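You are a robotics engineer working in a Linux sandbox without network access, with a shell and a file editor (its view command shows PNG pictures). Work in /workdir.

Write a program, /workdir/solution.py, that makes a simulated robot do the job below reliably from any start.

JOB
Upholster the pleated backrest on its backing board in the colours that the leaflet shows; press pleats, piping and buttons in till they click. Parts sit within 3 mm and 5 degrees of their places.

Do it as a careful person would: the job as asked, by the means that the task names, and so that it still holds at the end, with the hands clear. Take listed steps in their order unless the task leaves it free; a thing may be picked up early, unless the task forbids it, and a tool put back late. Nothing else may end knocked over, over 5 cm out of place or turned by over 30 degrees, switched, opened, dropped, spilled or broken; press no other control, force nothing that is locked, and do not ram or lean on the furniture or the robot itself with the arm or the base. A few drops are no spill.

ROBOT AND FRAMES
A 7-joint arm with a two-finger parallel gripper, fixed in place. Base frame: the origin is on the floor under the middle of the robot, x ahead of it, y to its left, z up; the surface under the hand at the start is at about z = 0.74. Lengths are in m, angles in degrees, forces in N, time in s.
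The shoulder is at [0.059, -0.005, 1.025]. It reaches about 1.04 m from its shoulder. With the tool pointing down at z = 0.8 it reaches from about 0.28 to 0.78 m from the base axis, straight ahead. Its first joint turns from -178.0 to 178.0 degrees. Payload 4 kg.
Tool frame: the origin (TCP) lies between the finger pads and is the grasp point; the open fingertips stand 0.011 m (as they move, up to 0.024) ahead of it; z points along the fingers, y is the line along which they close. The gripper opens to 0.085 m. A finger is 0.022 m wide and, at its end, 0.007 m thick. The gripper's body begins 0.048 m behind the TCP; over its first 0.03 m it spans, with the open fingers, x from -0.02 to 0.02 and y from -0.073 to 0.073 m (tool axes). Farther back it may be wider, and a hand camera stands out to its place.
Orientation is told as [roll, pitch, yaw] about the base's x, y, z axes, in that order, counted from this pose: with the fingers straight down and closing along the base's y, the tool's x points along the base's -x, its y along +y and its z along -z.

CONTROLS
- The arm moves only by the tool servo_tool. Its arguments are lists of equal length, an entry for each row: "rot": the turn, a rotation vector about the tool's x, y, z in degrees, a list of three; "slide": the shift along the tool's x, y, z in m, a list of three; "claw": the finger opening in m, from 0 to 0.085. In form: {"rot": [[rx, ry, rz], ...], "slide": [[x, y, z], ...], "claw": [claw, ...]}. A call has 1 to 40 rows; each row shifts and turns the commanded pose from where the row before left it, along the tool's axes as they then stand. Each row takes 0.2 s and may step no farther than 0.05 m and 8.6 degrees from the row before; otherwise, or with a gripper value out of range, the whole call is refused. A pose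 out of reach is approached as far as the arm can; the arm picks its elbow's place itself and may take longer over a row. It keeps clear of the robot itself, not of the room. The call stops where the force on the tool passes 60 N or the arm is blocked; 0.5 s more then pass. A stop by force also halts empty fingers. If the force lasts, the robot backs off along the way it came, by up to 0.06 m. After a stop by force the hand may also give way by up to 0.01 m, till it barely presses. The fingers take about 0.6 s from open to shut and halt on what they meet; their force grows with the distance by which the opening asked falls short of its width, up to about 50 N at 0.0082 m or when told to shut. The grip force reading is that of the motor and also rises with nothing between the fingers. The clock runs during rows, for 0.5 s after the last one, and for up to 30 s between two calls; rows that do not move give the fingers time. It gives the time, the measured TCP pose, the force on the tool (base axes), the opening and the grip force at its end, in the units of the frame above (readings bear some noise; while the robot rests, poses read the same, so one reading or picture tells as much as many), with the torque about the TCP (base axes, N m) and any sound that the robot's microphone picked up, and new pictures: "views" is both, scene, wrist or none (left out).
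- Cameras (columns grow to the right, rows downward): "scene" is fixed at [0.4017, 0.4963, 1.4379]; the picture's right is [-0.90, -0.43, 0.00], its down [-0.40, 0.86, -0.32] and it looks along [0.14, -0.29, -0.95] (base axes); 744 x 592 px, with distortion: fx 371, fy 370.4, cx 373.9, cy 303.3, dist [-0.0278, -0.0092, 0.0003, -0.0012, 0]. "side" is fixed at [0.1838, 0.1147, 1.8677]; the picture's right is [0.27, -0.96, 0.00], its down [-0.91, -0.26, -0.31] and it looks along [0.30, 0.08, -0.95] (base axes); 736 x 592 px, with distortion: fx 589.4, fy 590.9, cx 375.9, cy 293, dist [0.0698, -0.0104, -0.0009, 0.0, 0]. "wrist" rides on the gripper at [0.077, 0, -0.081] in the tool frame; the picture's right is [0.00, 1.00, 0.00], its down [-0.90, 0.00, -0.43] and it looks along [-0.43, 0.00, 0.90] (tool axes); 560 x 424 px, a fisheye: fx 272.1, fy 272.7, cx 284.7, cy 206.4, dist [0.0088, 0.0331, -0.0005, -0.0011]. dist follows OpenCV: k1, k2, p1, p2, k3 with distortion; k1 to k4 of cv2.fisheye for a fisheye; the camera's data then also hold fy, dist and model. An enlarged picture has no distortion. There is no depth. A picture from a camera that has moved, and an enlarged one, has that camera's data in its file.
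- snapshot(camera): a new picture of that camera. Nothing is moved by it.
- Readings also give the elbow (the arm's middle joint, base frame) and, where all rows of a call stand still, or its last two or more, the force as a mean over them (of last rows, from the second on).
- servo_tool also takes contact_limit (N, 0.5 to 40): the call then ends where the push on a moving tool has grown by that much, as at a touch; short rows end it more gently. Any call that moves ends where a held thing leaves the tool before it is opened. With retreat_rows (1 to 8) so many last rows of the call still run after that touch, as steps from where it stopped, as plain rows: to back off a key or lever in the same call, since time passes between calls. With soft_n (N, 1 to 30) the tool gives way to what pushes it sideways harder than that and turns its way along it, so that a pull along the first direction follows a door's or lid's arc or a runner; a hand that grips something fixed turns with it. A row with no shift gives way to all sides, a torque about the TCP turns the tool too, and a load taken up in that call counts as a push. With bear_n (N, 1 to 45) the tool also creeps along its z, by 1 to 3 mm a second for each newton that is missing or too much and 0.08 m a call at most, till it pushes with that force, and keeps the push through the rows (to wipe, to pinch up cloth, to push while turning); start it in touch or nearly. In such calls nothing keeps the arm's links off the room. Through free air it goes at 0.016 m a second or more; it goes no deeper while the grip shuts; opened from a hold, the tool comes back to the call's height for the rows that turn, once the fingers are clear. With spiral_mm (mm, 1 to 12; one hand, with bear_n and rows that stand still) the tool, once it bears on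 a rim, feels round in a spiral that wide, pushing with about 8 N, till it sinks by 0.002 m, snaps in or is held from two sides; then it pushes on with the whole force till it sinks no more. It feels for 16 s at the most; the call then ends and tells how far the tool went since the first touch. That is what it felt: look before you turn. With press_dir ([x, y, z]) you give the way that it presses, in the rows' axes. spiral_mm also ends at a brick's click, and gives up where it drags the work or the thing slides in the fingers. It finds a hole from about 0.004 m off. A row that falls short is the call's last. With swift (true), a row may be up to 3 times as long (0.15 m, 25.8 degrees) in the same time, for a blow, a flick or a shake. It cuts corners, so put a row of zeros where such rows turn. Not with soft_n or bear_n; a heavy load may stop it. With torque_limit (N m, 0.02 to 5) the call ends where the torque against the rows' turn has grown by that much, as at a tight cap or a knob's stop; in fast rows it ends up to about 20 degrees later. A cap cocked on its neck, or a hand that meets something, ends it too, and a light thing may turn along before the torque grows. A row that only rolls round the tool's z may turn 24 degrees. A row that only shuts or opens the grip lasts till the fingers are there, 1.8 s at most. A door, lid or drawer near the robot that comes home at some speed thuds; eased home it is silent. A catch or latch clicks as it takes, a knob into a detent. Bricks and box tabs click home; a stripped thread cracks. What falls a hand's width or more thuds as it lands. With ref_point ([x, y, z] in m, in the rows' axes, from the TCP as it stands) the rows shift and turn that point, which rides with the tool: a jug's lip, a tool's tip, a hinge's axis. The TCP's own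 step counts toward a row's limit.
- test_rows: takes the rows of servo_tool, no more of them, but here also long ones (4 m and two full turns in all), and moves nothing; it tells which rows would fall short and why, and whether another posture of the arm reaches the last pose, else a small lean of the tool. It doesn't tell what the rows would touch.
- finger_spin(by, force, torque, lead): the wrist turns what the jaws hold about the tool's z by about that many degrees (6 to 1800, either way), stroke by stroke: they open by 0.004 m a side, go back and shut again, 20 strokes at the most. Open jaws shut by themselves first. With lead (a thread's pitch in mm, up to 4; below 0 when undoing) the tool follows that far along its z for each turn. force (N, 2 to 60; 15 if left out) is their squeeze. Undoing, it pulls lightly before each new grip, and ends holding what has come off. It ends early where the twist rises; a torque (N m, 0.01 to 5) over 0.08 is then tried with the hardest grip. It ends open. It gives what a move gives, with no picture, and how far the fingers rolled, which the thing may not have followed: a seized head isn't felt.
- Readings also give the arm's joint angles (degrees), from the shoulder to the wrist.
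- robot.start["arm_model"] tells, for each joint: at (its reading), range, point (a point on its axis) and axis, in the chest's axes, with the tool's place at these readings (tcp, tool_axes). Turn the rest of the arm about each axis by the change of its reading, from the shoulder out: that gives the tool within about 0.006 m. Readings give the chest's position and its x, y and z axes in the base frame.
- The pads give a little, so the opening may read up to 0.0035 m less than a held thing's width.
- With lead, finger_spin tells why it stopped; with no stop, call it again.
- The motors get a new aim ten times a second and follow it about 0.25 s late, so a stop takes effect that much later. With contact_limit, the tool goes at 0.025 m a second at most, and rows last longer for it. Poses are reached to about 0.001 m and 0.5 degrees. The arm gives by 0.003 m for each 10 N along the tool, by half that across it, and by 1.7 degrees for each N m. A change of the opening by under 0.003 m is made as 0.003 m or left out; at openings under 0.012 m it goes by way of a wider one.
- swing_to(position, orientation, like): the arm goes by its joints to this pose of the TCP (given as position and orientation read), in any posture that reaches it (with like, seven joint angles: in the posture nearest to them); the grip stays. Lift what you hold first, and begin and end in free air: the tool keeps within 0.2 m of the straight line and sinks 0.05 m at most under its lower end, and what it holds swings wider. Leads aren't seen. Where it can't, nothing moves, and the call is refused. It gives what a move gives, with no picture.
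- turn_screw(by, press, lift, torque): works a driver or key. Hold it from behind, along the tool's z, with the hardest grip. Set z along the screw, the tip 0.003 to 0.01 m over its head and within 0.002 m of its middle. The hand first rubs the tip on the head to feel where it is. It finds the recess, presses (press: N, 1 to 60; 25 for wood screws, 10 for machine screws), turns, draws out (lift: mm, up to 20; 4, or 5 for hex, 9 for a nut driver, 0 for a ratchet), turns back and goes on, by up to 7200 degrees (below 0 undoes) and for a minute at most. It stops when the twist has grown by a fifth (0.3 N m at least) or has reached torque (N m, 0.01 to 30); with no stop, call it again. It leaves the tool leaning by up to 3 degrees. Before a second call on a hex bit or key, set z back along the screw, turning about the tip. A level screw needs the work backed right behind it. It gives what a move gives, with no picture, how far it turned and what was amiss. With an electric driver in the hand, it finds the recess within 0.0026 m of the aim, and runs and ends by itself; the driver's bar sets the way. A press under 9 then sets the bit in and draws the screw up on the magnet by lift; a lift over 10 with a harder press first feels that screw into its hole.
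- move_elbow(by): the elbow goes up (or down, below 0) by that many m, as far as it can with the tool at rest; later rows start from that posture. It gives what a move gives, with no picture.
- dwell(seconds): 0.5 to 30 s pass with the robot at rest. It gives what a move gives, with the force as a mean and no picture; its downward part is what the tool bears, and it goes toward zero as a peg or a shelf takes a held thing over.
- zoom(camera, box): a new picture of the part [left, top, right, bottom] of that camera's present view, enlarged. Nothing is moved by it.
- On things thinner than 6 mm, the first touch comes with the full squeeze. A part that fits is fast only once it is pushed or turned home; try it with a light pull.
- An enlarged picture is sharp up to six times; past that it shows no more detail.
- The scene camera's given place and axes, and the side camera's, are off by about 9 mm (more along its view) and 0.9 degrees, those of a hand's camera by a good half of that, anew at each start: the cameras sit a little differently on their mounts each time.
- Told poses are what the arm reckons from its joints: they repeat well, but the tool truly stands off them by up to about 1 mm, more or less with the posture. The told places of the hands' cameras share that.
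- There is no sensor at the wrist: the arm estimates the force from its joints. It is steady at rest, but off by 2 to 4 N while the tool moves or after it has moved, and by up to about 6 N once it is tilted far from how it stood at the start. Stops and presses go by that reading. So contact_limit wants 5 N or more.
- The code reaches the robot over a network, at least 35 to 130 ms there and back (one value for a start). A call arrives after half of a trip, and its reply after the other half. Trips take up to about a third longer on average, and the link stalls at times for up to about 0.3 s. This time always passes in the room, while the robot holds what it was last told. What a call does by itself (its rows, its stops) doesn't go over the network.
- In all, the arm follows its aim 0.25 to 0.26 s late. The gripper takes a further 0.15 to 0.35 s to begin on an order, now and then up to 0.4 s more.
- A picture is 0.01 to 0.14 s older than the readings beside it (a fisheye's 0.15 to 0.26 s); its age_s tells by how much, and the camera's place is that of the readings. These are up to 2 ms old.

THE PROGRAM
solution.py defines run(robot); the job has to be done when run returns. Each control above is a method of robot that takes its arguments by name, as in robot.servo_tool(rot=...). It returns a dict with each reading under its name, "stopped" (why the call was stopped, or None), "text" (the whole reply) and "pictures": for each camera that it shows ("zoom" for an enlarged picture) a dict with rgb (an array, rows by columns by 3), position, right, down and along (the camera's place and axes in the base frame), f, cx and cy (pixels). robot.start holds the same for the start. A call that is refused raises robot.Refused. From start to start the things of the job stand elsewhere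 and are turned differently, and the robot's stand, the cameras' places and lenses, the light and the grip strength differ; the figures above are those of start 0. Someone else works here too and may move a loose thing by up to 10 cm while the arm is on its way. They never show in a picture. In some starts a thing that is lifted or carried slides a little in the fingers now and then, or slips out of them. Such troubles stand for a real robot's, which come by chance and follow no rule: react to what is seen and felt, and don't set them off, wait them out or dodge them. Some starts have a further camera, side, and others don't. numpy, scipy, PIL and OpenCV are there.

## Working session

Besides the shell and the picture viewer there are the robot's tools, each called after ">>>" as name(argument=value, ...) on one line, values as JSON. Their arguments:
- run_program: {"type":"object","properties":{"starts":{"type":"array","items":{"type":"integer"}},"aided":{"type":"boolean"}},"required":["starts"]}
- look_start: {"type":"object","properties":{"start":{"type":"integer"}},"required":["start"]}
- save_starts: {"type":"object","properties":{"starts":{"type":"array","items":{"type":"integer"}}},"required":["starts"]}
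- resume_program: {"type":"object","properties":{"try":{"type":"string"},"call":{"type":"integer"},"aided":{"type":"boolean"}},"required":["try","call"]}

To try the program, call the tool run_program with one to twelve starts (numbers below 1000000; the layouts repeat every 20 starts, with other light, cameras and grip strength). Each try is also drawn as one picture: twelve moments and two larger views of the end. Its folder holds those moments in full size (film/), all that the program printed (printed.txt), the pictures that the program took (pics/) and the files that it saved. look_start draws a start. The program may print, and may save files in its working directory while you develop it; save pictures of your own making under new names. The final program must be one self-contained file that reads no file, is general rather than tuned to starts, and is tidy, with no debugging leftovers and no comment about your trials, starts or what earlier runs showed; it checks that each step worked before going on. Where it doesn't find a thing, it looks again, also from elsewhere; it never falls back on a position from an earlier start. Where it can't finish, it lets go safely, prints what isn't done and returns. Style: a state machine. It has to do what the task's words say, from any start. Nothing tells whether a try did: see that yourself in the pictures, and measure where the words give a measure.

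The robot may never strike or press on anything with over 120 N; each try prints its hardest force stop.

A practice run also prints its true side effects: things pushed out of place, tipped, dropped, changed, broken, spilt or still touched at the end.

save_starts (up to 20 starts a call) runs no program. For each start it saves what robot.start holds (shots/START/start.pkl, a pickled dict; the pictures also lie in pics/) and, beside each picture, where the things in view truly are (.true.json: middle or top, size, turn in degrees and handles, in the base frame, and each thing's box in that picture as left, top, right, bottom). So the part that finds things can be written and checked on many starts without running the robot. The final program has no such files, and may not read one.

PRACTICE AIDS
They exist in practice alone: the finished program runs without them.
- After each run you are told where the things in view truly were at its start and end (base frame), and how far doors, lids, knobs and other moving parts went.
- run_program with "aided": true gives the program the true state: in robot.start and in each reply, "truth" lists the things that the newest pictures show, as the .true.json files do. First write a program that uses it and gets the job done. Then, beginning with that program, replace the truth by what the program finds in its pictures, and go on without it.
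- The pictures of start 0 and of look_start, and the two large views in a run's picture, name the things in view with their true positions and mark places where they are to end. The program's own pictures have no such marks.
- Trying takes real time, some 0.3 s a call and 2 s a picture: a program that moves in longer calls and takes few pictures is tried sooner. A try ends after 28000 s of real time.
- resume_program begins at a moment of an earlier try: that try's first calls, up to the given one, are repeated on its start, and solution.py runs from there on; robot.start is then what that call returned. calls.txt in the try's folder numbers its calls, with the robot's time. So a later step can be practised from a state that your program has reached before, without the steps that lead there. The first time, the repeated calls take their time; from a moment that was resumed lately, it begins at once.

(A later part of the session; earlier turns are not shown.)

```bash
cd /workdir && cat src/k_job.py
```

```text
# ---------------------------------------------------------------------------------------------
# The job, as a state machine
# ---------------------------------------------------------------------------------------------

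SURVEY = [(0.15, 0.24), (0.15, 0.43), (-0.04, 0.43), (-0.04, 0.22), (-0.04, 0.0),
          (-0.04, -0.24), (-0.04, -0.48), (0.15, -0.48), (0.15, -0.26)]
MOST_SETBACKS, MOST_STEPS, MOST_TAPS = 7, 24, 14
PRESS_FORCE = 40
EDGE_ROOM = {"pleat": 0.02, "bolster": 0.01, "strip": 0.04, "button": 0.12}


class Job:
    """Each state is a method that returns the next state, or raises Trouble, which leads to recover."""

    def __init__(self, robot):
        self.robot, self.pilot = robot, Pilot(robot)
        self.arm, self.dice = self.pilot.arm, np.random.default_rng(1)
        self.bench = self.todo = None
        self.action = self.part = self.approach = self.plan = None
        self.seen = self.held = None
        self.setbacks = self.steps = 0

    def run(self):
        state = self.locate
        while state:
            note("==", state.__name__)  # DEV
            try:
                state = state()
            except (Trouble, self.robot.Refused) as trouble:
                print("Setback:", trouble)
                note("TROUBLE", trouble)  # DEV
                self.setbacks += 1
                state = self.recover if self.setbacks <= MOST_SETBACKS + 2 else self.report

    # Getting to know the bench

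    def locate(self):
        """Finds the board roughly, in the fixed cameras' pictures and the hand camera's."""
        pictures = list(self.robot.start["pictures"].values())
        if self.setbacks:
            self.arm.move(turn(Z, self.dice.uniform(-30, 30)) @ raised(self.arm.tool, 1.1 - self.arm.tool[2, 3]))
            pictures = [self.robot.snapshot(camera=name)["pictures"][name] for name in self.robot.start["pictures"]]
        board = spot_board([View(picture) for picture in pictures])
        if board is None:
            raise Trouble("the backing board is not in sight")
        self.bench = Bench(board)
        return self.calibrate

    def jitter(self):
        """A sideways step that makes a repeated look a different one."""
        return self.dice.uniform(-0.05, 0.05, 3) * [1, 1, 0] * (self.setbacks > 0)

    def view_board(self, side, distance):
        bench = self.bench
        side = bench.frame[:3, :3] @ side
        self.pilot.travel(bench, self.pilot.vantage(bench, bench.board.centre, distance, [side], 0.22 * distance * side + self.jitter() / 2))
        return self.pilot.close_view(apply(bench.frame, 1.2 * BOARD_HOLES))

    def view_bench(self, stops):
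        bench, views = self.bench, []
        sides = [bench.frame[:3, :3] @ unit([1, y, 0]) for y in (0, 1, -1)]
        for x, y in stops:
            self.pilot.travel(bench, self.pilot.vantage(bench, apply(bench.frame, [x, y, 0]) + self.jitter(), 0.33, sides), claw=OPEN)
            views.append(self.pilot.wide_view())
        return views

    def calibrate(self):
        """Tours the bench; measures the camera's mounting and the board's place, and finds the parts."""
        pilot = self.pilot
        way = 1 if self.arm.tool[:3, 0] @ self.bench.frame[:3, 1] > 0 else -1
        close = [self.view_board(way * Y, 0.265)]
        views = self.view_bench(SURVEY[::way][:4])
        close.append(self.view_board(X, 0.235))
        views += self.view_bench(SURVEY[::way][4:])
        close.append(self.view_board(-way * Y, 0.265))
        keep("survey", dict(shots=[(t, dict(v.__dict__, layers={}, rgb=v.rgb.astype(np.uint8))) for t, vs in (("cal", close), ("survey", views)) for v in vs], board=self.bench.frame, start=self.robot.start))  # DEV
        fitted, tint = calibrate(close + views, self.bench.frame), table_chroma(views)
        if fitted is None or tint is None:
            raise Trouble("the board's holes could not be made out")
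        pilot.mount, pilot.tint, self.bench = fitted[0], tint, Bench(fitted[1])
        self.bench.table = table_top([pilot.develop(view) for view in views], self.bench.frame)
        pilot.table = coarse_plane(self.bench.frame, TABLE_Z)[self.bench.table]
        self.bench.take_stock([pilot.develop(view) for view in views])
        keep_state(self, "stock")  # DEV
        return self.read

    def read(self):
        """Reads the pleats' colours off the leaflet."""
        bench, pilot = self.bench, self.pilot
        away, along = bench.frame[:3, :2].T
        for y, half in ((-0.1, 0.075), (-0.1, 0.13), (0.0, 0.13), (0.1, 0.13)):
            target = apply(bench.leaflet.frame, [0.025, y, 0.043])
            pilot.travel(bench, pilot.vantage(bench, target, 0.24, [self.arm.tool[:3, 0], away], self.jitter() - 0.11 * away))
            colours = read_leaflet(pilot.close_view(target + half * np.array([along, -along])), bench.leaflet)
            if colours:
                print("The leaflet shows:", ", ".join(colours))
                self.todo, self.setbacks = places(bench.frame, colours), 0
                return self.choose
        raise Trouble("the leaflet could not be read")

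    def survey(self):
        """Tours the bench again and finds what is loose on it."""
        way = 1 if apply(inverse(self.bench.frame), self.arm.tool[:3, 3])[1] > 0 else -1
        views = self.view_bench(SURVEY[::way])
        self.bench.take_stock(views)
        keep_state(self, "stock", views)  # DEV
        return self.choose

    # Taking a part

    def choose(self):
        """Decides what to do next, and has a close look at the part first."""
        if not self.todo:
            return self.finish
        self.steps += 1
        if self.steps > MOST_STEPS:
            self.setbacks = MOST_SETBACKS
            raise Trouble("no headway is being made")
        self.action, self.part, self.approach, self.plan = plan_step(self.bench, self.arm, self.todo[0], self.seen)
        note("STEP", len(self.todo), self.action, self.part.kind, self.part.centre, self.plan and {k: v for k, v in getattr(self.plan[0], "__dict__", {}).items() if k != "tool"}, self.approach[:3, 2])  # DEV
        if self.part is not self.seen:
            return self.look
        self.seen = None
        return {"settle": self.settle, "push": self.push}.get(self.action, self.grip)

    def look(self):
        """Finds out exactly how the chosen part and its neighbours lie."""
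        bench = self.bench
        views = two_views(self.pilot, bench, self.part, self.approach)
        keep_state(self, "look", views)  # DEV
        bench.loose.remove(self.part)
        part, sure = find_again(views, bench, self.part)
        if part is None:
            raise Trouble(f"a {self.part.kind} is no longer where it was")
        bench.stands = refit_neighbours(views, bench.stands, part)
        bench.loose = refit_neighbours(views, bench.loose, part) + [part]
        self.seen = part if sure else None
        if not sure and apart(part.frame, self.part.frame) < 0.01:
            self.arm.failed.append(self.approach)
        return self.choose

    def grip(self):
        """Takes the part, lifts it and looks how it is held."""
        arm, (grasp,) = self.arm, self.plan
        if self.pilot.lower(self.bench, grasp.tool, claw=grasp.opening) > 0.004:
            raise Trouble(f"the fingers met something on their way to a {self.part.kind}")
        arm.set_fingers(0)
        if abs(arm.gap - grasp.width) > 0.004:
            raise Trouble(f"the fingers did not close on the {self.part.kind}")
        self.bench.loose.remove(self.part)
        self.held = squared(self.part, arm.tool)
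        self.lift()
        arm.clicked = False
        self.check_hold(far=0.06 * (self.part.kind != "button"))
        return self.carry if self.action == "place" else self.park

    def lift(self):
        """Lifts the held part, but not over the table's edge: from there it is first brought inward."""
        arm, low = self.arm, raised(self.arm.aim, 0.008)
        inward = way_inward(self.bench, low, arm.gap, self.load(), EDGE_ROOM[self.part.kind])
        if inward:
            note("inward", len(inward), inward[-1][:3, 3] - low[:3, 3])  # DEV
            arm.run([low] + inward, contact_limit=10)
        arm.step((low[2, 3] + 0.047 - arm.aim[2, 3]) * Z, step=0.012, rest=1)

    def load(self):
        return apply(self.held, self.part.points)

    def holding(self):
        return self.held is not None and abs(self.arm.gap - self.plan[0].width) < 0.005 and self.arm.gap > 0.002

    def check_gap(self):
        if not self.holding():
            raise Trouble(f"the {self.part.kind} slipped out of the fingers")

    def check_hold(self, far=0.0, also=()):
        """Makes sure that the part is in the hand and measures how it lies there.  Gives the view."""
        self.check_gap()
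        view = self.pilot.close_view(np.r_[apply(self.arm.tool, self.load()), np.reshape(also, (-1, 3))], 80)
        keep_state(self, "hand", [view])  # DEV
        part = in_hand(view, self.part.at(self.arm.tool @ self.held), far)
        if part and part.kind == "bolster" and not part.toppled():
            part = by_its_holes(view, part) or part
        if part is not None:
            self.held = inverse(self.arm.tool) @ part.frame
        elif self.action == "place":
            raise Trouble(f"the {self.part.kind} cannot be made out in the hand")
        return view

    def release(self, opening, away):
        self.arm.set_fingers(opening)
        self.held = None
        self.arm.step(away, step=0.015)

    # Making a part easier to take

    def park(self):
        """Puts the held part down on a free spot of the table."""
        place = next(place for place in self.todo if place.like(self.part))
        opening = self.arm.gap + (0.006 if self.part.toppled() else 0.012)
        plan = plan_parking(self.bench, self.arm, self.part, place, self.held, opening)
        if plan is None:
            raise Trouble(f"there is no room to put a {self.part.kind} down")
        self.pilot.lower(self.bench, plan[0], self.load(), beyond=0.001)
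        self.check_gap()
        self.release(opening, way_out(self.part, plan[0]))
        self.bench.loose.append(plan[1])
        return self.choose

    def push(self):
        """Pushes the part to where the fingers can get at it."""
        first, last, pushed = self.plan
        self.pilot.hover(self.bench, first, claw=0)
        self.shove(first, last, 15)
        self.bench.loose[self.bench.loose.index(self.part)] = pushed
        return self.choose

    def shove(self, first, last, limit):
        self.arm.feel(first)
        if self.arm.tool[2, 3] > first[2, 3] + 0.003:
            raise Trouble(f"the fingers met something beside a {self.part.kind}")
        self.arm.feel(last, limit)
        back = shift(0.003 * unit(first[:3, 3] - last[:3, 3])) @ self.arm.aim
        self.arm.run([back, raised(back, 0.025)])

    # Fitting a part

    def entry(self, place):
        found = entry(self.bench.relief(), self.arm, place, self.held, self.plan[0].width, self.arm.tool)
        return found and found[1]

    def carry(self):
        """Brings the part over its place and looks once more how it is held."""
        place = self.todo[0]
        tool = self.entry(place)
        if tool is None:
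            return self.park
        self.pilot.hover(self.bench, tool, self.load())
        if place.kind == "button":
            return self.insert_button
        self.check_hold()
        return self.insert

    def insert(self):
        """Lowers a pleat, strip or bolster into its place and lets go of it."""
        place = self.todo[0]
        tool = self.entry(place)
        if tool is None:
            return self.park
        opening = self.plan[0].width + 2 * RELEASE_SLACK[place.kind]
        self.part = self.part.at(tool @ self.held)
        if self.part.frame[2, 2] < 0.95:
            self.tip_in(tool, opening)
            return self.straighten
        short = self.pilot.lower(self.bench, tool, self.load(), beyond=0.004)
        self.check_gap()
        if short > 0.012:
            raise Trouble(f"the {place.kind} met something on its way in")
        if place.kind == "pleat":
            self.press_held()
        self.release(opening, 0.045 * Z)
        return self.seat if place.kind == "strip" else self.press

    def settle(self):
        """Goes on with a part that is found lying in its place."""
        self.bench.loose.remove(self.part)
        return self.seat if self.part.kind == "strip" else self.press

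    def press_held(self):
        """Presses the held pleat onto its studs, feeling round for them if it does not click."""
        arm = self.arm
        arm.bear(PRESS_FORCE)
        if not arm.clicked and (arm.tool @ self.held)[2, 3] > self.todo[0].centre[2] + 0.0028:
            arm.bear(PRESS_FORCE, spiral_mm=5)

    def tip_in(self, tool, opening):
        """Sets a strip that is held by its end into its gap aslant, and draws the fingers off that end."""
        arm, strip = self.arm, self.part.frame
        self.pilot.lower(self.bench, shift(0.014 * strip[:3, 2]) @ tool, self.load())
        arm.feel(tool)
        if arm.miss(tool) > 0.008:
            raise Trouble("the strip met something on its way in")
        arm.step(0.004 * strip[:3, 2], claw=opening + 0.004, rest=3)
        self.held = None
        end = apply(inverse(strip), tool[:3, 3])[0]
        arm.feel(shift(np.sign(end) * (0.087 - abs(end)) * strip[:3, 0]) @ arm.aim, 8)
        arm.step(0.04 * Z)

    def straighten(self):
        """Pinches the end of a strip that sticks out of its gap, which stands it upright over its channel."""
        arm, place = self.arm, self.todo[0]
        out = apply(inverse(place.frame), self.part.centre)[0]
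        tool = upright_tool(self.bench, arm, place.frame @ shift(np.sign(out) * (place.half[0] + 0.019), 0, 0.004))
        if self.pilot.lower(self.bench, tool, claw=0.03) < 0.004:
            arm.set_fingers(0)
            note("straighten", arm.gap)  # DEV
            arm.run([raised(arm.aim, 0.003), raised(arm.aim, 0.001)], rest=1)
        self.release(0.03, 0.03 * Z)
        return self.seat

    def seat(self):
        """Pushes a strip along its gap till it drops into the channel."""
        place = self.todo[0]
        out = apply(inverse(place.frame), self.part.centre)[0]
        run_up = out + 0.018 * np.sign(out)
        first = upright_tool(self.bench, self.arm, place.frame @ shift(run_up + np.sign(out) * (place.half[0] + 0.0108), 0, 0.0125))
        self.pilot.hover(self.bench, raised(first, 0.025), claw=0)
        self.shove(first, shift(-run_up * place.frame[:3, 0]) @ first, 8)
        return self.press

    def insert_button(self):
        """Feeds the button's shank into its hole in the bolster and lets it drop in."""
        arm, place = self.arm, self.todo[0]
        mouth = raised(place.frame, BOLSTER_TOP - place.centre[2])
        hole = hole_near(self.check_hold(also=mouth[:3, 3] + 0.01 * np.r_[np.eye(3), -np.eye(3)]), mouth, 0.005)
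        note("hole off", hole is not None and (hole - mouth[:3, 3]) * 1000)  # DEV
        tool = self.entry(place if hole is None else place.at(shift(hole - mouth[:3, 3]) @ place.frame))
        if tool is None:
            return self.park
        self.pilot.hover(self.bench, tool, self.load())
        if not self.tap_round(tool):
            note("TROUBLE a button's shank did not find its hole")  # DEV
            arm.failed.append(self.approach)
            self.action = "park"
            self.check_hold()
            return self.park
        self.release(self.plan[0].width + 2 * RELEASE_SLACK["button"], -0.035 * arm.tool[:3, 2])
        return self.press

    def tap_round(self, tool):
        """Taps with the shank's tip, each time close to where it has sunk deepest, till it goes into the hole."""
        arm, taps = self.arm, []
        touch = raised(tool, BOLSTER_TOP - apply(tool @ self.held, SHANK_TIP)[2])
        spots = [0.002 * np.array([i + j / 2, 0.87 * j, 0]) for i in range(-4, 5) for j in range(-3, 4)]
        for _ in range(MOST_TAPS):
            deepest = min(taps, key=lambda tap: tap[0], default=(0, 0))[1]
            spot = spots.pop(np.argmin([np.linalg.norm(spot - deepest) + 0.6 * np.linalg.norm(spot) for spot in spots]))
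            there = shift(spot) @ touch
            arm.move(raised(there, 0.005), rest=2)
            arm.feel(raised(there, -0.01), slack=0.004, step=0.003)
            taps.append((arm.tool[2, 3] - touch[2, 3] + 0.15 * np.linalg.norm(spot), spot))
            note("tap", spot * 1000, (arm.tool[:3, 3] - touch[:3, 3]) * 1000)  # DEV
            if arm.tool[2, 3] < touch[2, 3] - 0.007:
                arm.feel(shift(spot) @ tool, slack=0.01)
                return self.holding()
            arm.step((touch[2, 3] + 0.005 - arm.aim[2, 3]) * Z)
        return False

    def press(self):
        """Presses the part home with shut fingers, and checks its height and its click."""
        arm, place = self.arm, self.todo[0]
        clicks = place.kind != "bolster"
        for x in (0,) if clicks else (-0.13, 0.13):
            tool = upright_tool(self.bench, arm, place.frame @ shift(x, 0, place.pieces[0].high[2]))
            self.pilot.hover(self.bench, raised(tool, 0.018), claw=0)
            arm.feel(raised(tool, -0.008), slack=0.0115)
            high = arm.tool[2, 3] - tool[2, 3]
            if 0.0025 < high < 0.009 and place.kind != "button":
                arm.bear(PRESS_FORCE, spiral_mm=4)
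            if abs(arm.tool[2, 3] - tool[2, 3]) < 0.004 and (high > 0.0008 or not arm.clicked):
                arm.bear(PRESS_FORCE if clicks else 20)
                if clicks and not arm.clicked:
                    arm.step(-0.006 * Z, step=0.002, rest=2)
            note("pressed", place.kind, high * 1000, (arm.tool[2, 3] - tool[2, 3]) * 1000, arm.clicked)  # DEV
            home = abs(arm.tool[2, 3] - tool[2, 3]) < 0.0025 and (arm.clicked or not clicks or high < 0.0008)
            arm.step(0.045 * Z)
            if not home:
                raise Trouble(f"the {place.kind} did not go home")
        return self.record

    def record(self):
        place = self.todo.pop(0)
        self.bench.placed.append(place)
        self.setbacks = self.steps = 0
        self.approach, self.arm.clicked = None, False
        keep_state(self, "done")  # DEV
        return self.choose

    # Troubles, and the end

    def recover(self):
        """Puts down what the hand holds, gets the hand free and looks over the bench afresh."""
        arm = self.arm
        if self.approach is not None:
            arm.failed.append(self.approach)
        if self.holding():
            load, self.held = self.load(), None
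            arm.step(0.03 * Z)
            self.pilot.lower(self.bench, self.approach, load)
        self.held = self.seen = self.approach = None
        if arm.gap < OPEN - 0.012:
            arm.set_fingers(arm.gap + 0.008)
        arm.step(max(0, 0.86 - arm.tool[2, 3]) * Z, step=0.02)
        if self.setbacks > MOST_SETBACKS:
            return self.finish
        return self.locate if self.pilot.tint is None else self.read if self.todo is None else self.survey

    def finish(self):
        """Takes the open hand well clear of the work."""
        if self.bench is not None:
            self.pilot.travel(self.bench, self.pilot.vantage(self.bench, self.bench.board.centre, 0.36, [self.bench.frame[:3, 0]]), claw=OPEN)
        return self.report

    def report(self):
        if self.todo is None:
            print("Not done: no part has been fitted.")
        elif self.todo:
            print("Not done:", ", ".join(f"{place.colour} {place.kind}" for place in self.todo))
        else:
            print("The backrest is done.")


def run(robot):
    Job(robot).run()
```

```bash
cd /workdir && cat src/e_things.py src/g_relief.py
```

```text
# ---------------------------------------------------------------------------------------------
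# The things on the bench.  A part's z axis is its upright as it sits on the board; a long
# part's x axis runs along it; a button's origin is the middle of its head's rim.
# ---------------------------------------------------------------------------------------------

PADDED = ("pleat", "bolster")


class Piece:
    """A convex piece of one colour."""

    def __init__(self, colour, points):
        self.colour, self.points = colour, np.reshape(points, (-1, 3))
        self.low, self.high = self.points.min(0), self.points.max(0)


def block(colour, size, centre=(0, 0, 0), rounding=0.0):
    octant = np.array([unit(step) for step in itertools.product(range(5), repeat=3) if sum(step) == 4])
    corner = np.array(size) / 2 - rounding + rounding * (octant if rounding else octant[:1])
    return Piece(colour, [corner * signs + centre for signs in itertools.product((-1, 1), repeat=3)])


def lathe(colour, *rings):
    angles = np.radians(np.arange(0, 360, 12))
    return Piece(colour, [[[radius * np.cos(a), radius * np.sin(a), z] for a in angles] for radius, z in rings])


@functools.lru_cache(None)
def shape_of(kind, colour):
    if kind == "pleat":
        return [block(colour, (0.14, 0.046, 0.03), (0, 0, 0.003), 0.011), block("dark", (0.132, 0.038, 0.006), (0, 0, -0.015))]
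    if kind == "bolster":
        return [block(colour, (0.3, 0.05, 0.034), (0, 0, 0.003), 0.011), block("dark", (0.292, 0.042, 0.006), (0, 0, -0.017))]
    if kind == "strip":
        return [block(colour, (0.134, 0.013, 0.013), (0, 0, 0.01), 0.004), block("grey", (0.134, 0.008, 0.02), (0, 0, -0.0065))]
    if kind == "button":
        return [lathe(colour, (0.011, -0.004), (0.011, 0.003), (0.0085, 0.006), (0.004, 0.0077)),
                lathe("white", (0.003, -0.004), (0.003, -0.049), (0.0015, -0.052))]
    if kind == "holder":
        return [block(colour, (0.124, 0.068, 0.05))]
    if kind == "rack":
        return [block(colour, (0.328, 0.068, 0.006))] + [
            block(None, (0.14, 0.0145, 0.005), (x, y, 0.0055)) for x in (-0.086, 0.086) for y in (-0.022, 0.022)]
    if kind == "leaflet":
        return [Piece(colour, skin([[[[x, y, z] for x in xs] for y in (-0.214, 0.214)]
                                    for z, xs in ((0, (0, 0.34)), (0.29, (0.165, 0.175)))], 0.03))]
    return [block(colour, (*2 * BOARD_HALF, 0.012), (0, 0, -0.006)), block(None, (0.14, 0.26, 0.005), (0, 0, 0.0025))] + [
        block(None, (0.008, 0.008, 0.006), (x, y, 0.003)) for x in (-0.098, 0.098) for y in (-0.13, 0.13)] + [
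        block(None, (0.036, 0.022, 0.018), (x, y, -0.003)) for x in (-0.088, 0.088) for y in (-0.165, 0.165)]


class Thing:
    def __init__(self, kind, colour, frame):
        self.kind, self.colour, self.frame = kind, colour, frame
        self.pieces = shape_of(kind, colour)
        self.half = (self.pieces[0].high - self.pieces[0].low) / 2
        self.points = np.concatenate([skin(grid(*zip(piece.low, piece.high)), 0.012) for piece in self.pieces])

    def at(self, frame):
        moved = copy.copy(self)
        moved.frame = frame
        return moved

    def clouds(self):
        return [apply(self.frame, piece.points) for piece in self.pieces]

    def toppled(self):
        """Whether it is a pleat or bolster that lies on its side or on its face."""
        return self.kind in PADDED and self.frame[2, 2] < 0.75

    def upturned(self):
        return self.toppled() and self.frame[2, 2] < -0.75

    def faces(self):
        """(colour, cloud) of the pieces that show from above, the one in front first."""
        faces = [(piece.colour, cloud) for piece, cloud in zip(self.pieces, self.clouds())
                 if piece.colour and (piece.colour != "dark" or self.toppled())]
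        return faces[::-1] if self.upturned() else faces

    def heights(self):
        """The heights of its lowest and its highest point."""
        z = np.concatenate(self.clouds())[:, 2]
        return z.min(), z.max()

    def resting_on(self, level):
        return self.at(raised(self.frame, level - self.heights()[0]))

    def spans(self, point, margin):
        """Whether the point lies over or under the main piece, or within the margin of that."""
        rim = cv2.convexHull(np.float32(self.clouds()[0][:, :2]))
        return cv2.pointPolygonTest(rim, (float(point[0]), float(point[1])), True) > -margin

    def like(self, other):
        return (self.kind, self.colour) == (other.kind, other.colour)

    @property
    def centre(self):
        return self.frame[:3, 3]


def outlines(view, thing, count=48):
    """For each coloured piece: its colour, points on its outline in this view, and their outward directions."""
    eye = view.camera[:3, 3]
    screen = inverse(frame_from(eye, view.camera[:3, 0], thing.centre - eye))
    result, front = [], None
    for colour, cloud in thing.faces():
        seen = apply(screen, cloud)
        if seen[:, 2].min() < 0.005:
            continue
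        flat = np.float32(seen[:, :2] / seen[:, 2:])
        ring = cv2.convexHull(flat, returnPoints=False).ravel()
        ring = np.r_[ring, ring[0]]
        length = np.r_[0, np.cumsum(np.linalg.norm(np.diff(cloud[ring], axis=0), axis=1) ** 0.8)]
        marks = (np.arange(count) + 0.5) / count * length[-1]
        points = np.column_stack([np.interp(marks, length, axis) for axis in cloud[ring].T])
        along = np.diff(cloud[ring], axis=0)[np.searchsorted(length, marks) - 1]
        outward = np.cross(along, points - eye)
        outward /= np.linalg.norm(outward, axis=1, keepdims=True) + 1e-12
        if front is None:
            front, shown = flat[ring], np.ones(count, bool)
        else:
            seen = apply(screen, points)
            shown = np.array([cv2.pointPolygonTest(front, (float(x / z), float(y / z)), True) * z < -0.001
                              for x, y, z in seen])
        result.append((colour, points[shown], outward[shown]))
    return result


def drops(profiles):
    """By how much each row falls from three samples to the next three."""
    total = np.pad(np.cumsum(profiles, 1), ((0, 0), (1, 0)))
    return (2 * total[:, 3:-3] - total[:, :-6] - total[:, 6:]) / 3


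def find_edges(view, thing, reach):
    """Rows of: an outline point, its outward direction, how far out the picture's edge lies, that
    edge's clarity from 0 to 1, and a pixel's size there."""
    rows = [np.zeros((0, 9))]
    for colour, points, outward in outlines(view, thing):
        pixel = np.linalg.norm(points - view.camera[:3, 3], axis=1) / view.focal[0]
        if len(points):
            width = max(0.001, 1.6 * pixel.mean(), reach / 5)
            half = int(np.ceil(3 * reach / width)) + 1
            steps = (np.arange(-half - 3, half + 3) + 0.5) * width / 3
            across = points[:, None] + outward[:, None] * steps[:, None]
            drop = drops(view.sample(view.layers[colour], across))
            if "light" in view.layers:
                drop = np.maximum(drop, np.tanh(np.abs(drops(view.sample(view.layers["light"], across)))))
            sight = view.sample(view.layers["sight"], across)
            drop *= ndimage.minimum_filter1d(sight, 8, 1)[:, 3:-2] > 0.9
            offsets = np.arange(-half, half + 1) * width / 3
            best = np.argmax((drop * np.exp(-0.7 * (offsets / reach) ** 2))[:, 1:-1], 1) + 1
            before, peak, after = (drop[np.arange(len(best)), best + k] for k in (-1, 0, 1))
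            fine = np.clip((after - before) / (2 * np.maximum(2 * peak - before - after, 0.02)), -1, 1)
            found = np.column_stack([points, outward, offsets[best] + fine * width / 3, np.clip(peak, 0, 1), pixel])
            rows.append(found[sight[:, half:half + 6].min(1) > 0.9])
    return np.concatenate(rows)


def support(view, thing):
    """For each outline point in sight, from 0 to 1, how well the picture bears it out."""
    offset, clarity, pixel = find_edges(view, thing, 0.003)[:, 6:].T
    return ramp(clarity, 0.15, 0.5) * ramp(np.abs(offset) / (0.0008 + pixel), 1.6, 0.8)


def fit(views, thing, spread, axes=np.eye(3), reach=0.01):
    """The thing moved so that its outline lies on the edges in these views.  spread tells how far
    it may plausibly be off, along (mm) and about (degrees) the three given axes."""
    spread = np.r_[np.array(spread[:3]) / 1000, np.radians(spread[3:])]
    anchor, step, fitted = pose(thing.centre, axes), np.zeros(6), thing
    for within in np.maximum(reach * np.array([1, 1, 0.6, 0.35, 0.2, 0.1, 0.1]), 0.002):
        edges = np.concatenate([find_edges(view, fitted, within) for view in views])
        points, outward, (offset, clarity, pixel) = edges[:, :3], edges[:, 3:6], edges[:, 6:].T
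        slopes = np.hstack([outward @ axes, np.cross(points - fitted.centre, outward) @ axes])
        change = np.zeros(6)
        for tolerance in (within, within / 2, within / 4):
            weight = clarity ** 2 / (0.0005 + pixel) ** 2 / (1 + ((offset - slopes @ change) / (tolerance + pixel / 2)) ** 2) ** 2
            change = np.linalg.solve(slopes.T * weight @ slopes + np.diag(spread ** -2),
                                     slopes.T * weight @ offset - step / spread ** 2)
        step += change
        fitted = thing.at(anchor @ nudge(step) @ inverse(anchor) @ thing.frame)
    return fitted


# ---------------------------------------------------------------------------------------------
# Room for the hand: the height of everything on the bench, on a raster in the board's frame
# ---------------------------------------------------------------------------------------------

CELL, COARSE = 0.001, 5
ORIGIN = np.array([BENCH_X[0], BENCH_Y[0]])
RASTER = (round((BENCH_X[1] - BENCH_X[0]) / CELL), round((BENCH_Y[1] - BENCH_Y[0]) / CELL))
BODY_MARGIN, UNSEEN_HEIGHT = 0.009, 0.08
HAND_BODY = np.concatenate([skin(grid(*box), 0.018) for box in (
    ((0.062, 0.1), (-0.018, 0.018), (-0.118, -0.078)), ((-0.055, -0.02), (-0.017, 0.017), (-0.135, -0.09)),
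    ((0.04, 0.092), (-0.045, 0.045), (-0.17, -0.15)), ((-0.036, 0.036), (-0.05, 0.05), (-0.13, -0.08)))]
    + [lathe(None, *[(0.047, z) for z in np.arange(-0.37, -0.12, 0.03)]).points[::3]])


@functools.lru_cache(100)
def finger_points(millimetres):
    """Points on the fingers and the palm, in the tool's frame, at this opening."""
    return np.concatenate([skin(piece, 0.006 if number < 4 else 0.011) for number, piece in enumerate(finger_pieces(millimetres / 1000))])


def top_of(cloud):
    """The raster window that a convex cloud covers, and its heights there."""
    cells = (cloud[:, :2] - ORIGIN) / CELL
    low = np.clip(np.floor(cells.min(0)), 0, np.array(RASTER) - 1).astype(int)
    high = np.clip(np.ceil(cells.max(0)) + 1, low + 1, RASTER).astype(int)
    flat = np.float32(grid(*map(np.arange, low, high)) * CELL + ORIGIN)
    inside = np.zeros(flat.shape[:2], np.uint8)
    cv2.fillConvexPoly(inside, cv2.convexHull((cells - low)[:, ::-1].round().astype(np.int32)), 1)
    heights = np.full(inside.shape, cloud[:, 2].max(), np.float32)
    for a, b, c, d in np.unique(ConvexHull(cloud).equations.round(5), axis=0):
        if c > 0.2:
            heights = np.minimum(heights, -(a * flat[..., 0] + b * flat[..., 1] + d) / c)
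    return np.s_[low[0]:high[0], low[1]:high[1]], np.float32((heights + BOARD_Z) * inside)


@functools.lru_cache(256)
def tops_of(thing, board):
    return [top_of(apply(inverse(board.frame), cloud)) for cloud in thing.clouds()]


class Relief:
    """The heights of the ground and of these things."""

    def __init__(self, board, ground, things):
        self.board, self.from_base, self.grown = board, inverse(board.frame), {0: ground.copy()}
        for thing in things:
            for window, heights in tops_of(thing, board):
                np.maximum(self.grown[0][window], heights, out=self.grown[0][window])

    def only(self, thing):
        return Relief(self.board, np.zeros(RASTER, np.float32), [thing])

    def under(self, points, margin=0.0):
        """The greatest height within the margin around each point."""
        radius = round(margin / CELL)
        if radius not in self.grown:
            self.grown[radius] = cv2.dilate(self.grown[0], disc(radius))
        cells = ((apply(self.from_base, points)[..., :2] - ORIGIN) / CELL + 0.5).astype(int)
        return self.grown[radius][np.clip(cells[..., 0], 0, RASTER[0] - 1), np.clip(cells[..., 1], 0, RASTER[1] - 1)]

    def overlap(self, frames, points, margin):
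        """How far each frame has to rise for these points, which ride on it, to be clear."""
        frames = np.asarray(frames)
        placed = points @ np.swapaxes(frames[..., :3, :3], -1, -2) + frames[..., None, :3, 3]
        return (self.under(placed, margin) - placed[..., 2]).max(-1)

    def rise(self, tools, opening, margin):
        """How far each tool pose has to rise for the hand to be clear."""
        return np.maximum(self.overlap(tools, finger_points(round(1000 * opening)), margin),
                          self.overlap(tools, HAND_BODY, BODY_MARGIN) + 0.003)


def coarse_plane(board, z):
    return plane(board, *[ORIGIN[k] + CELL * (np.arange(0, RASTER[k], COARSE) + COARSE // 2) for k in (0, 1)], z - BOARD_Z)


def table_shown(views, points):
    """For each point, how clearly some view shows the bare table there."""
    return np.max([view.sample(view.layers["green"] * view.layers["sight"], points) for view in views], 0)


def table_top(views, board):
    """Which cells of the coarse raster lie on the table."""
    green = table_shown(views, coarse_plane(board, TABLE_Z)) > 0.6
    cells = np.argwhere(ndimage.binary_opening(green, iterations=2))
    return cv2.fillConvexPoly(np.zeros(green.shape, np.uint8), cv2.convexHull(np.int32(cells[:, ::-1])), 1) > 0


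def least_height(views, feet, heights):
    """The height to which columns may be cut down and still fill their outline in the views."""
    def area(view, cap):
        pixels = view.project(np.r_[feet, feet + np.minimum(heights, cap)[:, None] * Z])
        return cv2.contourArea(cv2.convexHull(np.float32(pixels)))

    showing = [view for view in views if view.shows(feet).all()]
    caps = [cap for cap in np.unique(heights) if all(area(view, cap) >= 0.98 * area(view, 1) for view in showing)]
    return caps[0] + 0.01 if len(showing) > 1 else heights.max()


def ground_of(views, board, table, things):
    """The heights of the table and of whatever stands on it besides these things, carved from the views."""
    free = [np.maximum(view.layers["green"], view.cover([c for thing in things for c in thing.clouds()], 3)) for view in views]
    solid, heights = ndimage.binary_erosion(table, iterations=2), np.zeros(table.shape)
    for level in np.arange(0.005, 0.16, 0.01):
        points = coarse_plane(board, TABLE_Z + level)
        sights = [view.sample(view.layers["sight"], points) > 0.9 for view in views]
        for view, layer, sight in zip(views, free, sights):
            solid &= ~(sight & (view.sample(layer, points) > 0.8))
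        solid &= np.any(sights, 0) | (level < UNSEEN_HEIGHT) | (heights > UNSEEN_HEIGHT)
        solid = ndimage.binary_opening(solid, np.ones((2, 2)))
        heights[solid] = level + 0.01
    labels, count = ndimage.label(heights)
    for blob in (labels == label + 1 for label in range(count)):
        heights[blob] = np.minimum(heights[blob], least_height(views, coarse_plane(board, TABLE_Z)[blob], heights[blob]))
    return np.kron(np.float32(TABLE_Z + heights), np.ones((COARSE, COARSE), np.float32))


def leaflet_at(board, y):
    """The leaflet, which leans back from just behind the board."""
    return Thing("leaflet", None, board @ shift(0.153, y, TABLE_Z - BOARD_Z))


class Bench:
    """What is known of the bench: fixed things, loose parts, parts in their places, and the ground."""

    def __init__(self, frame):
        self.frame, self.board = frame, Thing("board", "wood", frame)
        self.leaflet = leaflet_at(frame, 0)
        self.stands, self.loose, self.placed = [], [], []
        self.table, self.ground = None, np.full(RASTER, TABLE_Z + UNSEEN_HEIGHT, np.float32)
        self.reliefs = {}

    def things(self):
        return [self.board, self.leaflet] + self.stands + self.loose + self.placed

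    def take_stock(self, views):
        """Finds the leaflet, the stands and the loose parts in these views, and carves the ground from what is left."""
        self.stands, self.loose, self.reliefs = [], [], {}
        self.ground = np.full(RASTER, TABLE_Z, np.float32)
        ys = np.arange(-0.32, 0.32, 0.002)
        green = table_shown(views, plane(self.frame, np.arange(0.17, 0.23, 0.004), ys, TABLE_Z - BOARD_Z)).mean(0)
        self.leaflet = leaflet_at(self.frame, ys[ndimage.uniform_filter1d(green, 213, mode="constant", cval=1).argmin()])
        for kind, colour, count in KIT:
            missing = count - sum((part.kind, part.colour) == (kind, colour) for part in self.placed)
            if missing:
                (self.stands if colour == "wood" else self.loose).extend(find_things(views, self, kind, colour)[:missing])
        self.ground, self.reliefs = ground_of(views, self.frame, self.table, self.things()), {}

    def edge_room(self, points):
        """How far inside the table's edge each point lies; below zero outside it."""
        room = (ndimage.distance_transform_edt(self.table) - ndimage.distance_transform_edt(~self.table)) * COARSE * CELL
        cells = ((apply(inverse(self.frame), points)[..., :2] - ORIGIN) / (CELL * COARSE)).astype(int)
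        return room[tuple(np.moveaxis(np.clip(cells, 0, np.array(room.shape) - 1), -1, 0))]

    def relief(self, *without):
        things = tuple(thing for thing in self.things() if thing not in without)
        if things not in self.reliefs:
            self.reliefs = dict(list(self.reliefs.items())[-3:])
            self.reliefs[things] = Relief(self.board, self.ground, things)
        return self.reliefs[things]
```

```bash
cd /workdir && cat src/b_arm.py src/h_pilot.py
```

```text
# ---------------------------------------------------------------------------------------------
# The arm
# ---------------------------------------------------------------------------------------------

ROW_SHIFT, ROW_TURN, MOST_ROWS = 0.045, 8.0, 40
WRIST_TO_TCP, ARM_LENGTH = 0.309, 0.728
OPEN = 0.085
POST, POST_ROOM = np.array([-0.04, 0.17]), 0.1  # the post on the robot's own stand, and the arm's berth around it


def tip_reach(opening):
    """How far the fingertips stand ahead of the TCP at this opening."""
    return np.sqrt(0.0575 ** 2 - (opening / 2 - 0.0057) ** 2) - 0.0335


def finger_pieces(opening):
    """The corners of convex pieces, in the tool's frame, that make up the fingers and the palm."""
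    inner, tip = opening / 2, tip_reach(opening)
    sections = [(tip, 0.011, inner, inner + 0.0075), (tip - 0.012, 0.011, inner, inner + 0.009),
                (tip - 0.036, 0.0135, inner, inner + 0.026), (tip - 0.046, 0.0195, inner, inner + 0.032),
                (-0.05, 0.02, 0.0, max(inner + 0.032, 0.056)), (-0.078, 0.02, 0.0, max(inner + 0.03, 0.062))]
    return [np.array([[x, side * y, z] for z, half, near, far in pair for x in (-half, half) for y in (near, far)])
            for pair in zip(sections, sections[1:]) for side in (-1, 1)]


class Kinematics:
    """The arm's model, used to tell beforehand which poses and paths it can take."""

    def __init__(self, start):
        model, chest = start["arm_model"], np.array(start["chest position"])
        self.zero, self.range = np.radians(model["at"]), np.radians(model["range"])
        self.points = np.array(model["point"]) + chest
        self.axes = np.array([unit(axis) for axis in model["axis"]])
        self.cross = np.array([np.cross(axis, -np.eye(3)) for axis in self.axes])
        self.tool = pose(np.array(model["tcp"]) + chest, np.array(model["tool_axes"]).T)
        self.shoulder = self.points[1] * [1, 0, 1]

    def forward(self, joints):
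        """The tool's pose, and a point on each joint's axis with its direction."""
        angle = (joints - self.zero)[:, None, None]
        turns = np.eye(3) + np.sin(angle) * self.cross + (1 - np.cos(angle)) * self.cross @ self.cross
        axes, origin, points, directions = np.eye(3), np.zeros(3), [], []
        for point, axis, step in zip(self.points, self.axes, turns):
            points.append(axes @ point + origin)
            directions.append(axes @ axis)
            axes = axes @ step
            origin = points[-1] - axes @ point
        return pose(origin, axes) @ self.tool, np.array(points), np.array(directions)

    def follow(self, goal, joints, steps=12, tidy=True):
        """Joint angles near these that reach goal, or None.  Unless tidy, they are found as the robot
        finds them in rows: by the least motion, which lets the elbow swing out."""
        low, high = self.range[:, 0] + 0.04, self.range[:, 1] - 0.04
        for count in range(steps):
            tool, points, axes = self.forward(joints)
            miss = np.r_[goal[:3, 3] - tool[:3, 3], 0.3 * tool[:3, :3] @ rotation_between(tool, goal)]
            if np.linalg.norm(miss) < 0.001 and count >= steps // 4:
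                return joints
            jacobian = np.vstack([np.cross(axes, tool[:3, 3] - points).T, 0.3 * axes.T])
            solver = jacobian.T @ np.linalg.inv(jacobian @ jacobian.T + 1e-4 * np.eye(6))
            wish = np.maximum(0, low + 0.4 - joints) - np.maximum(0, joints - high + 0.4)
            wish[2] -= 0.15 * joints[2] * tidy
            step = solver @ miss + (wish - solver @ jacobian @ wish) * (count < 0.7 * steps)
            joints = np.clip(joints + step / max(1, np.abs(step).max() / 0.3), low, high)
        return None

    def elbow(self, joints):
        return self.forward(joints)[1][3]

    def crowding(self, joints):
        """How far the arm has come into the berth around the post; below zero outside it."""
        points = self.forward(joints)[1][:, :2]
        return POST_ROOM - np.linalg.norm(np.linspace(points[1:5], points[2:6], 5) - POST, axis=-1).min()

    def strain(self, joints):
        """Zero for an easy posture.  It grows as the elbow swings out, a joint nears its stop, the wrist
        straightens or the arm nears the post."""
        room = np.minimum(joints - self.range[:, 0], self.range[:, 1] - joints)
        return (abs(joints[2]) + 4 * np.maximum(0, 0.4 - room).sum() + 10 * max(0, 0.2 - room.min())
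                + 3 * max(0, 0.55 - joints[5]) + 50 * max(0, self.crowding(joints) + 0.02))

    def in_reach(self, goal, spare=0.0):
        return 0.27 < np.linalg.norm(goal[:3, 3] - WRIST_TO_TCP * goal[:3, 2] - self.shoulder) < ARM_LENGTH - spare

    def can_land(self, goal):
        return self.in_reach(goal, 0.004) and self.in_reach(raised(goal, 0.05), 0.002)

    def posture(self, goal):
        """The easiest joint angles that reach goal, or None."""
        if not self.in_reach(goal):
            return None
        wrist = goal[:3, 3] - WRIST_TO_TCP * goal[:3, 2] - self.shoulder
        seed = np.array([np.arctan2(wrist[1], wrist[0]), 0.7, 0, 1.4, 0, 1.0, 0])
        roll = rotation_between(self.forward(seed)[0], goal)[2]
        roll *= np.sign(self.axes[6] @ self.tool[:3, 2])
        rolls = [roll] if abs(roll) < 1.8 else [2.3, -2.3]
        found = [self.follow(goal, np.r_[seed[:6], last], 40) for last in rolls]
        return min((joints for joints in found if joints is not None), key=self.strain, default=None)

    def arc(self, joints, goal):
        """Poses to goal along which all joints turn evenly; none if it is out of reach."""
        posture = self.posture(goal)
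        if posture is None:
            return []
        rows = int(np.degrees(np.linalg.norm(posture - joints)) / (ROW_TURN - 1))
        return through([self.forward(between)[0] for between in np.linspace(joints, posture, rows + 2)[:-1]] + [goal])

    def track(self, path, joints, tidy=True):
        """The postures along a path of poses, or None where the arm cannot follow it."""
        postures = []
        for goal in path:
            reached = self.follow(goal, joints, tidy=tidy)
            if reached is None or np.abs(reached - joints).max() > 0.9:
                return None
            joints = reached
            postures.append(joints)
        return postures


def line(start, goal, step=ROW_SHIFT):
    """Poses from start (left out) to goal, close enough for one row each."""
    rows = max(np.linalg.norm(goal[:3, 3] - start[:3, 3]) / step,
               np.degrees(np.linalg.norm(rotation_between(start, goal))) / ROW_TURN)
    rows = max(1, int(np.ceil(rows)))
    return [blend(start, goal, (row + 1) / rows) for row in range(rows)]


def through(stops, step=ROW_SHIFT):
    """Poses from the first stop (left out) through all the others."""
    return [tool for a, b in zip(stops, stops[1:]) if apart(a, b) > 1e-4 for tool in line(a, b, step)] or [stops[-1]]


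def sweep(start, goal, corners, long_way):
    """Poses from start over the corners to goal, spinning about the vertical one way or the other."""
    twist = Rotation.from_matrix(goal[:3, :3] @ start[:3, :3].T).as_quat()
    spin = (np.degrees(2 * np.arctan2(twist[2], twist[3])) + 180) % 360 - 180
    spin -= 360 * np.sign(spin) * long_way
    leant = turn(Z, -spin) @ goal
    stops = np.array([start[:3, 3], *corners, goal[:3, 3]])
    length = np.r_[0, np.cumsum(np.linalg.norm(np.diff(stops, axis=0), axis=1) + 1e-9)]
    angle = np.hypot(spin, np.degrees(np.linalg.norm(rotation_between(start, leant))))
    rows = int(np.ceil(max(length[-1] / ROW_SHIFT, angle / ROW_TURN)))
    return [pose([np.interp(share * length[-1], length, axis) for axis in stops.T],
                 (turn(Z, share * spin) @ blend(start, leant, share))[:3, :3])
            for share in np.linspace(0, 1, rows + 1)[1:]]


class Arm:
    """Sends motions to the robot and keeps its latest readings.  The robot counts each row from the pose
    that it was last told, which is reckoned here as aim and kept in step with the readings."""

    def __init__(self, robot):
        self.robot, self.model, self.claw = robot, Kinematics(robot.start), OPEN
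        self.clicked, self.failed = False, []
        self.read(robot.start)
        self.aim = self.tool

    def read(self, reply):
        lean = Rotation.from_euler("xyz", reply["orientation"], degrees=True).as_matrix()
        self.tool = pose(reply["position"], lean @ TOOL_DOWN)
        self.joints = np.radians(reply["joint angles"])
        self.gap, self.stopped = reply["finger_gap"], reply["stopped"]
        self.clicked |= "snap" in reply["text"]
        trace(self, reply)  # DEV

    def run(self, path, claw=None, rest=0, **options):
        """Follows a path of poses, then stands still for so many rows.  False if it was stopped."""
        self.claw = self.claw if claw is None else float(np.clip(claw, 0, OPEN))
        path = list(path) + [path[-1]] * rest
        while path:
            rows, path = path[:MOST_ROWS], path[MOST_ROWS:]
            steps = [inverse(a) @ b for a, b in zip([self.aim] + rows, rows)]
            if np.linalg.norm(steps[0][:3, 3]) > 0.049 or np.linalg.norm(rotation_between(self.aim, rows[0])) > 0.148:
                path = line(self.aim, rows[0]) + rows[1:] + path
                continue
            self.read(self.robot.servo_tool(
                rot=[np.degrees(rotation_between(np.eye(4), step)).round(4).tolist() for step in steps],
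                slide=[step[:3, 3].round(6).tolist() for step in steps], claw=[self.claw] * len(steps), **options))
            told = min(rows, key=self.miss) if self.stopped else rows[-1]
            note("   e", ((self.tool[:3, 3] - told[:3, 3]) * 1000).round(1), np.degrees(rotation_between(told, self.tool)).round(1))  # DEV
            self.aim = blend(told, self.tool, 1 if np.linalg.norm(rotation_between(told, self.tool)) > 0.035 else 0.15)
            astray = self.stopped or np.linalg.norm(self.tool[:3, 3] - told[:3, 3]) > 0.002
            self.aim[:3, 3] = blend(told, self.tool, 1 if astray else 0.3)[:3, 3]
            if self.stopped:
                return False
        return True

    def move(self, goal, claw=None, rest=0, step=ROW_SHIFT, **options):
        return self.run(line(self.aim, goal, step), claw, rest, **options)

    def step(self, by, **options):
        return self.move(shift(by) @ self.aim, **options)

    def fly(self, path, claw=None):
        """Follows a path through free air in legs, raising the elbow wherever it swings far out or to the post."""
        while path:
            postures = self.model.track(path, self.joints, tidy=False) or []
            awkward = [row for row, joints in enumerate(postures)
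                       if abs(joints[2]) > (0.2 if self.model.crowding(joints) > -0.03 else 1)]
            rows = max(2, min(awkward, default=len(path)))
            leg, path = path[:rows], path[rows:]
            if not self.run(leg, claw, rest=0 if path else 2):
                return False
            self.raise_elbow(0.005 if path else 0.012)
        return True

    def raise_elbow(self, least):
        """Raises the elbow to its easy place, if that is at least so much higher.  Near the post it is
        swung the rest of the way, along which it hardly rises."""
        model = self.model
        easy = model.follow(model.forward(self.joints)[0], self.joints, 160)
        if easy is None:
            return
        by = (model.elbow(easy) - model.elbow(self.joints))[2]
        if by > least:
            note("   elbow", by, np.degrees(easy))  # DEV
            self.read(self.robot.move_elbow(by=float(by)))
        halfway = model.forward((self.joints + easy) / 2)[0]
        if model.crowding(self.joints) > max(-0.03, model.crowding(easy) + 0.01) and apart(halfway, model.forward(easy)[0]) < 0.008:
            note("   elbow swing", np.degrees(easy), apart(halfway, model.forward(easy)[0]))  # DEV
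            self.swing(self.aim, easy)

    def feel(self, goal, limit=6, slack=0.002, step=0.005):
        """Moves gently to goal, or till something is touched.  The force is only estimated, so a touch
        with more than slack to go is put to the proof with a firmer one."""
        if not self.move(goal, step=step, contact_limit=limit) and self.miss(goal) > slack:
            self.move(goal, step=step, contact_limit=limit + 3)

    def set_fingers(self, opening):
        self.run([self.aim], opening)

    def bear(self, force, rows=5, **options):
        self.run([self.aim] * rows, bear_n=force, press_dir=(-self.aim[2, :3]).round(4).tolist(), **options)

    def swing(self, goal, joints):
        lean = Rotation.from_matrix(goal[:3, :3] @ TOOL_DOWN).as_euler("xyz", degrees=True)
        try:
            self.read(self.robot.swing_to(position=goal[:3, 3].tolist(), orientation=lean.tolist(),
                                          like=np.degrees(joints).tolist()))
        except self.robot.Refused:
            return False
        self.aim = goal if self.miss(goal) < 0.003 else self.tool
        return not self.stopped

    def miss(self, goal):
        return apart(self.tool, goal)

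    def reluctance(self, tool):
        """A cost for poses like those at which the hand has failed before."""
        return sum(1.5 * np.exp(-(apart(tool, failed) / 0.03) ** 2) for failed in self.failed)


# ---------------------------------------------------------------------------------------------
# Going places and looking
# ---------------------------------------------------------------------------------------------

CLEARANCE, LOWEST_FLIGHT, HOVER = 0.012, 0.78, 0.06


def easiest(arm, options, worst=1.5):
    """Of (cost, tool, ...) options, the one that is best once the arm's strain is counted, or None."""
    best = None
    for option in sorted(options, key=lambda option: option[0]):
        if best is not None and option[0] >= best[0] - 0.3:
            break
        joints = arm.model.posture(option[1])
        if joints is not None and arm.model.strain(joints) < worst:
            cost = option[0] + arm.model.strain(joints)
            best = (cost, *option[1:]) if best is None or cost < best[0] else best
    return best


def headroom(relief, tools, opening, load):
    """How far each tool pose has to rise for the hand, and the points that it carries, to fly freely."""
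    points = finger_points(round(1000 * opening))[:60]
    needed = relief.rise(tools, opening, 0.009)
    if load is not None:
        points, needed = np.r_[points, load], np.maximum(needed, relief.overlap(tools, load, 0.009))
    lowest = (tools[..., 2, :3] @ points.T).min(-1) + tools[..., 2, 3]
    return np.maximum(needed, LOWEST_FLIGHT - lowest) + CLEARANCE


def routes(arm, relief, board, goal, opening, load):
    """Paths that take the hand, and the points that it carries, up, across and down to goal; shortest first."""
    ends = apply(inverse(board), [arm.aim[:3, 3], goal[:3, 3]])
    lanes = [[]] + [apply(board, [[x, y, z] for _, y, z in ends + 0.2 * (ends[::-1] - ends)]) for x in (0.02, -0.06)]
    ways = [sweep(arm.aim, goal, corners, long_way) for corners in lanes for long_way in (0, 1)]
    found = []
    for way in filter(None, ways + [arm.model.arc(arm.joints, goal)]):
        across = np.array([arm.aim] + way)
        dense = np.array([tool for a, b in zip(across, across[1:]) for tool in (a, blend(a, b, 0.5))] + [goal])
        needed = dense[:, 2, 3] + headroom(relief, dense, opening, load)
        level = np.maximum(across[:, 2, 3], ndimage.maximum_filter1d(needed, 5)[::2])
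        level = np.minimum(np.maximum.accumulate(level), np.maximum.accumulate(level[::-1])[::-1])
        level = np.max(level - 0.015 * np.abs(np.subtract(*np.indices((len(level),) * 2))), 1)
        path = through([arm.aim, *(raised(tool, z - tool[2, 3]) for tool, z in zip(across, level)), goal], 0.048)
        found.append((len(path) + 100 * (level.max() - across[:, 2, 3].max()), path))
    return [path for _, path in sorted(found, key=lambda route: route[0])]


class Pilot:
    """Moves the hand about over the bench and takes its pictures."""

    def __init__(self, robot):
        self.robot, self.arm = robot, Arm(robot)
        self.lens, self.mount = View(robot.start["pictures"]["wrist"]), np.eye(4)
        self.tint = self.table = None

    def route(self, bench, goal, load=None, claw=None):
        """The easiest path to goal that the arm can follow, or None."""
        arm, options = self.arm, []
        for path in routes(arm, bench.relief(), bench.frame, goal, max(arm.gap, claw or 0), load):
            postures = arm.model.track(path, arm.joints)
            if postures:
                strains = [arm.model.strain(joints) for joints in postures]
                options.append((0.03 * len(path) + strains[-1] + 0.3 * max(strains), len(options), path))
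                if max(strains) < 1:
                    break
        return min(options)[2] if options else None

    def travel(self, bench, goal, load=None, claw=None):
        """Takes the hand to goal over the bench, by the joints if rows will not do."""
        arm = self.arm
        if arm.joints[5] < 0 and load is None:
            self.unwind(bench, goal, load)
        path = self.route(bench, goal, load, claw)
        if path is not None and not arm.fly(path, claw):
            raise Trouble("the hand was stopped on its way: " + arm.stopped)
        if arm.miss(goal) > 0.01:
            note("SWING", path is None, arm.miss(goal))  # DEV
            self.unwind(bench, goal, load)
            path = self.route(bench, goal, load, claw)
            if path is None or not arm.fly(path, claw) or arm.miss(goal) > 0.01:
                raise Trouble("the arm found no way to a pose")

    def hover(self, bench, tool, load=None, claw=None):
        """Takes the hand to the lowest pose, straight over this one, at which it can fly freely."""
        above = raised(tool, max(0, headroom(bench.relief(), tool, self.arm.gap if claw is None else claw, load)))
        if self.arm.miss(above) > 0.0025 or claw is not None:
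            self.travel(bench, above, load, claw)
        if self.arm.miss(above) > 0.0025:
            self.arm.move(above)

    def lower(self, bench, tool, load=None, claw=None, beyond=0.0):
        """Comes gently down on a pose, or so far beyond it, and tells how far above it the hand ended."""
        self.hover(bench, tool, load, claw)
        self.arm.feel(raised(tool, -beyond), slack=beyond + 0.003)
        return self.arm.tool[2, 3] - tool[2, 3]

    def unwind(self, bench, goal, load):
        """Gives the arm a fresh posture, high over the near side of the board."""
        arm = self.arm
        high = shift(apply(bench.frame, [-0.05, 0, 0.3]))
        here = high @ pose(axes=frame_from(np.zeros(3), arm.tool[:3, 0], -Z)[:3, :3])
        path = self.route(bench, here, load)
        arm.fly(path or line(arm.aim, raised(arm.aim, max(0.02, high[2, 3] - arm.tool[2, 3]))))
        for side in (goal[:3, 0], bench.frame[:3, 0]):
            there = high @ frame_from(np.zeros(3), side, -Z)
            joints = arm.model.posture(there)
            if joints is not None and arm.swing(there, joints):
                return

    def vantage(self, bench, target, distance, sides, aside=np.zeros(3)):
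        """An easy pose from which the camera sees target as steeply as may be, from a point this far aside."""
        arm, options = self.arm, []
        outward = unit((target - arm.model.shoulder) * [1, 1, 0])
        for (rank, side), back in itertools.product(enumerate(sides), np.arange(-0.12, 0.25, 0.03)):
            eye = target + aside + distance * Z - back * outward
            axes = frame_from(np.zeros(3), side, target - eye) @ turn(Y, 12.5)
            tool = shift(eye) @ axes @ shift(-CAMERA_ON_TOOL[:3, 3])
            if bench.relief().rise(tool, OPEN, 0.009) < -0.015 and arm.model.in_reach(tool, 0.01):
                options.append((10 * abs(back) + 0.3 * rank, tool))
        best = easiest(arm, options)
        if best is None:
            raise Trouble("there is no pose to look from")
        return best[1]

    def develop(self, view):
        """Sets a view's camera right and sorts its colours, once the camera and the table are known."""
        if self.tint is not None:
            view.remount(self.mount)
            view.classify(self.tint, self.table)
        return view

    def wide_view(self):
        return self.develop(View(self.robot.snapshot(camera="wrist")["pictures"]["wrist"], self.arm.tool, self.arm.gap))

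    def close_view(self, points, least=45):
        """An enlarged picture of these points, at least so many pixels to each side."""
        self.lens.camera = self.arm.tool @ self.mount @ CAMERA_ON_TOOL
        size, pixels = np.array(self.lens.rgb.shape[1::-1]), self.lens.project(points)
        pixels = np.clip(pixels[np.abs(pixels).max(1) < 5000], 0, size)
        if not len(pixels):
            return self.wide_view()
        half = np.clip(np.ptp(pixels, axis=0).max() / 2 + 12, least, 190)
        middle = np.clip((pixels.min(0) + pixels.max(0)) / 2, half, size - half)
        reply = self.robot.zoom(camera="wrist", box=[int(k) for k in np.r_[middle - half, middle + half]])
        return self.develop(View(reply["pictures"]["zoom"], self.arm.tool, self.arm.gap))
```

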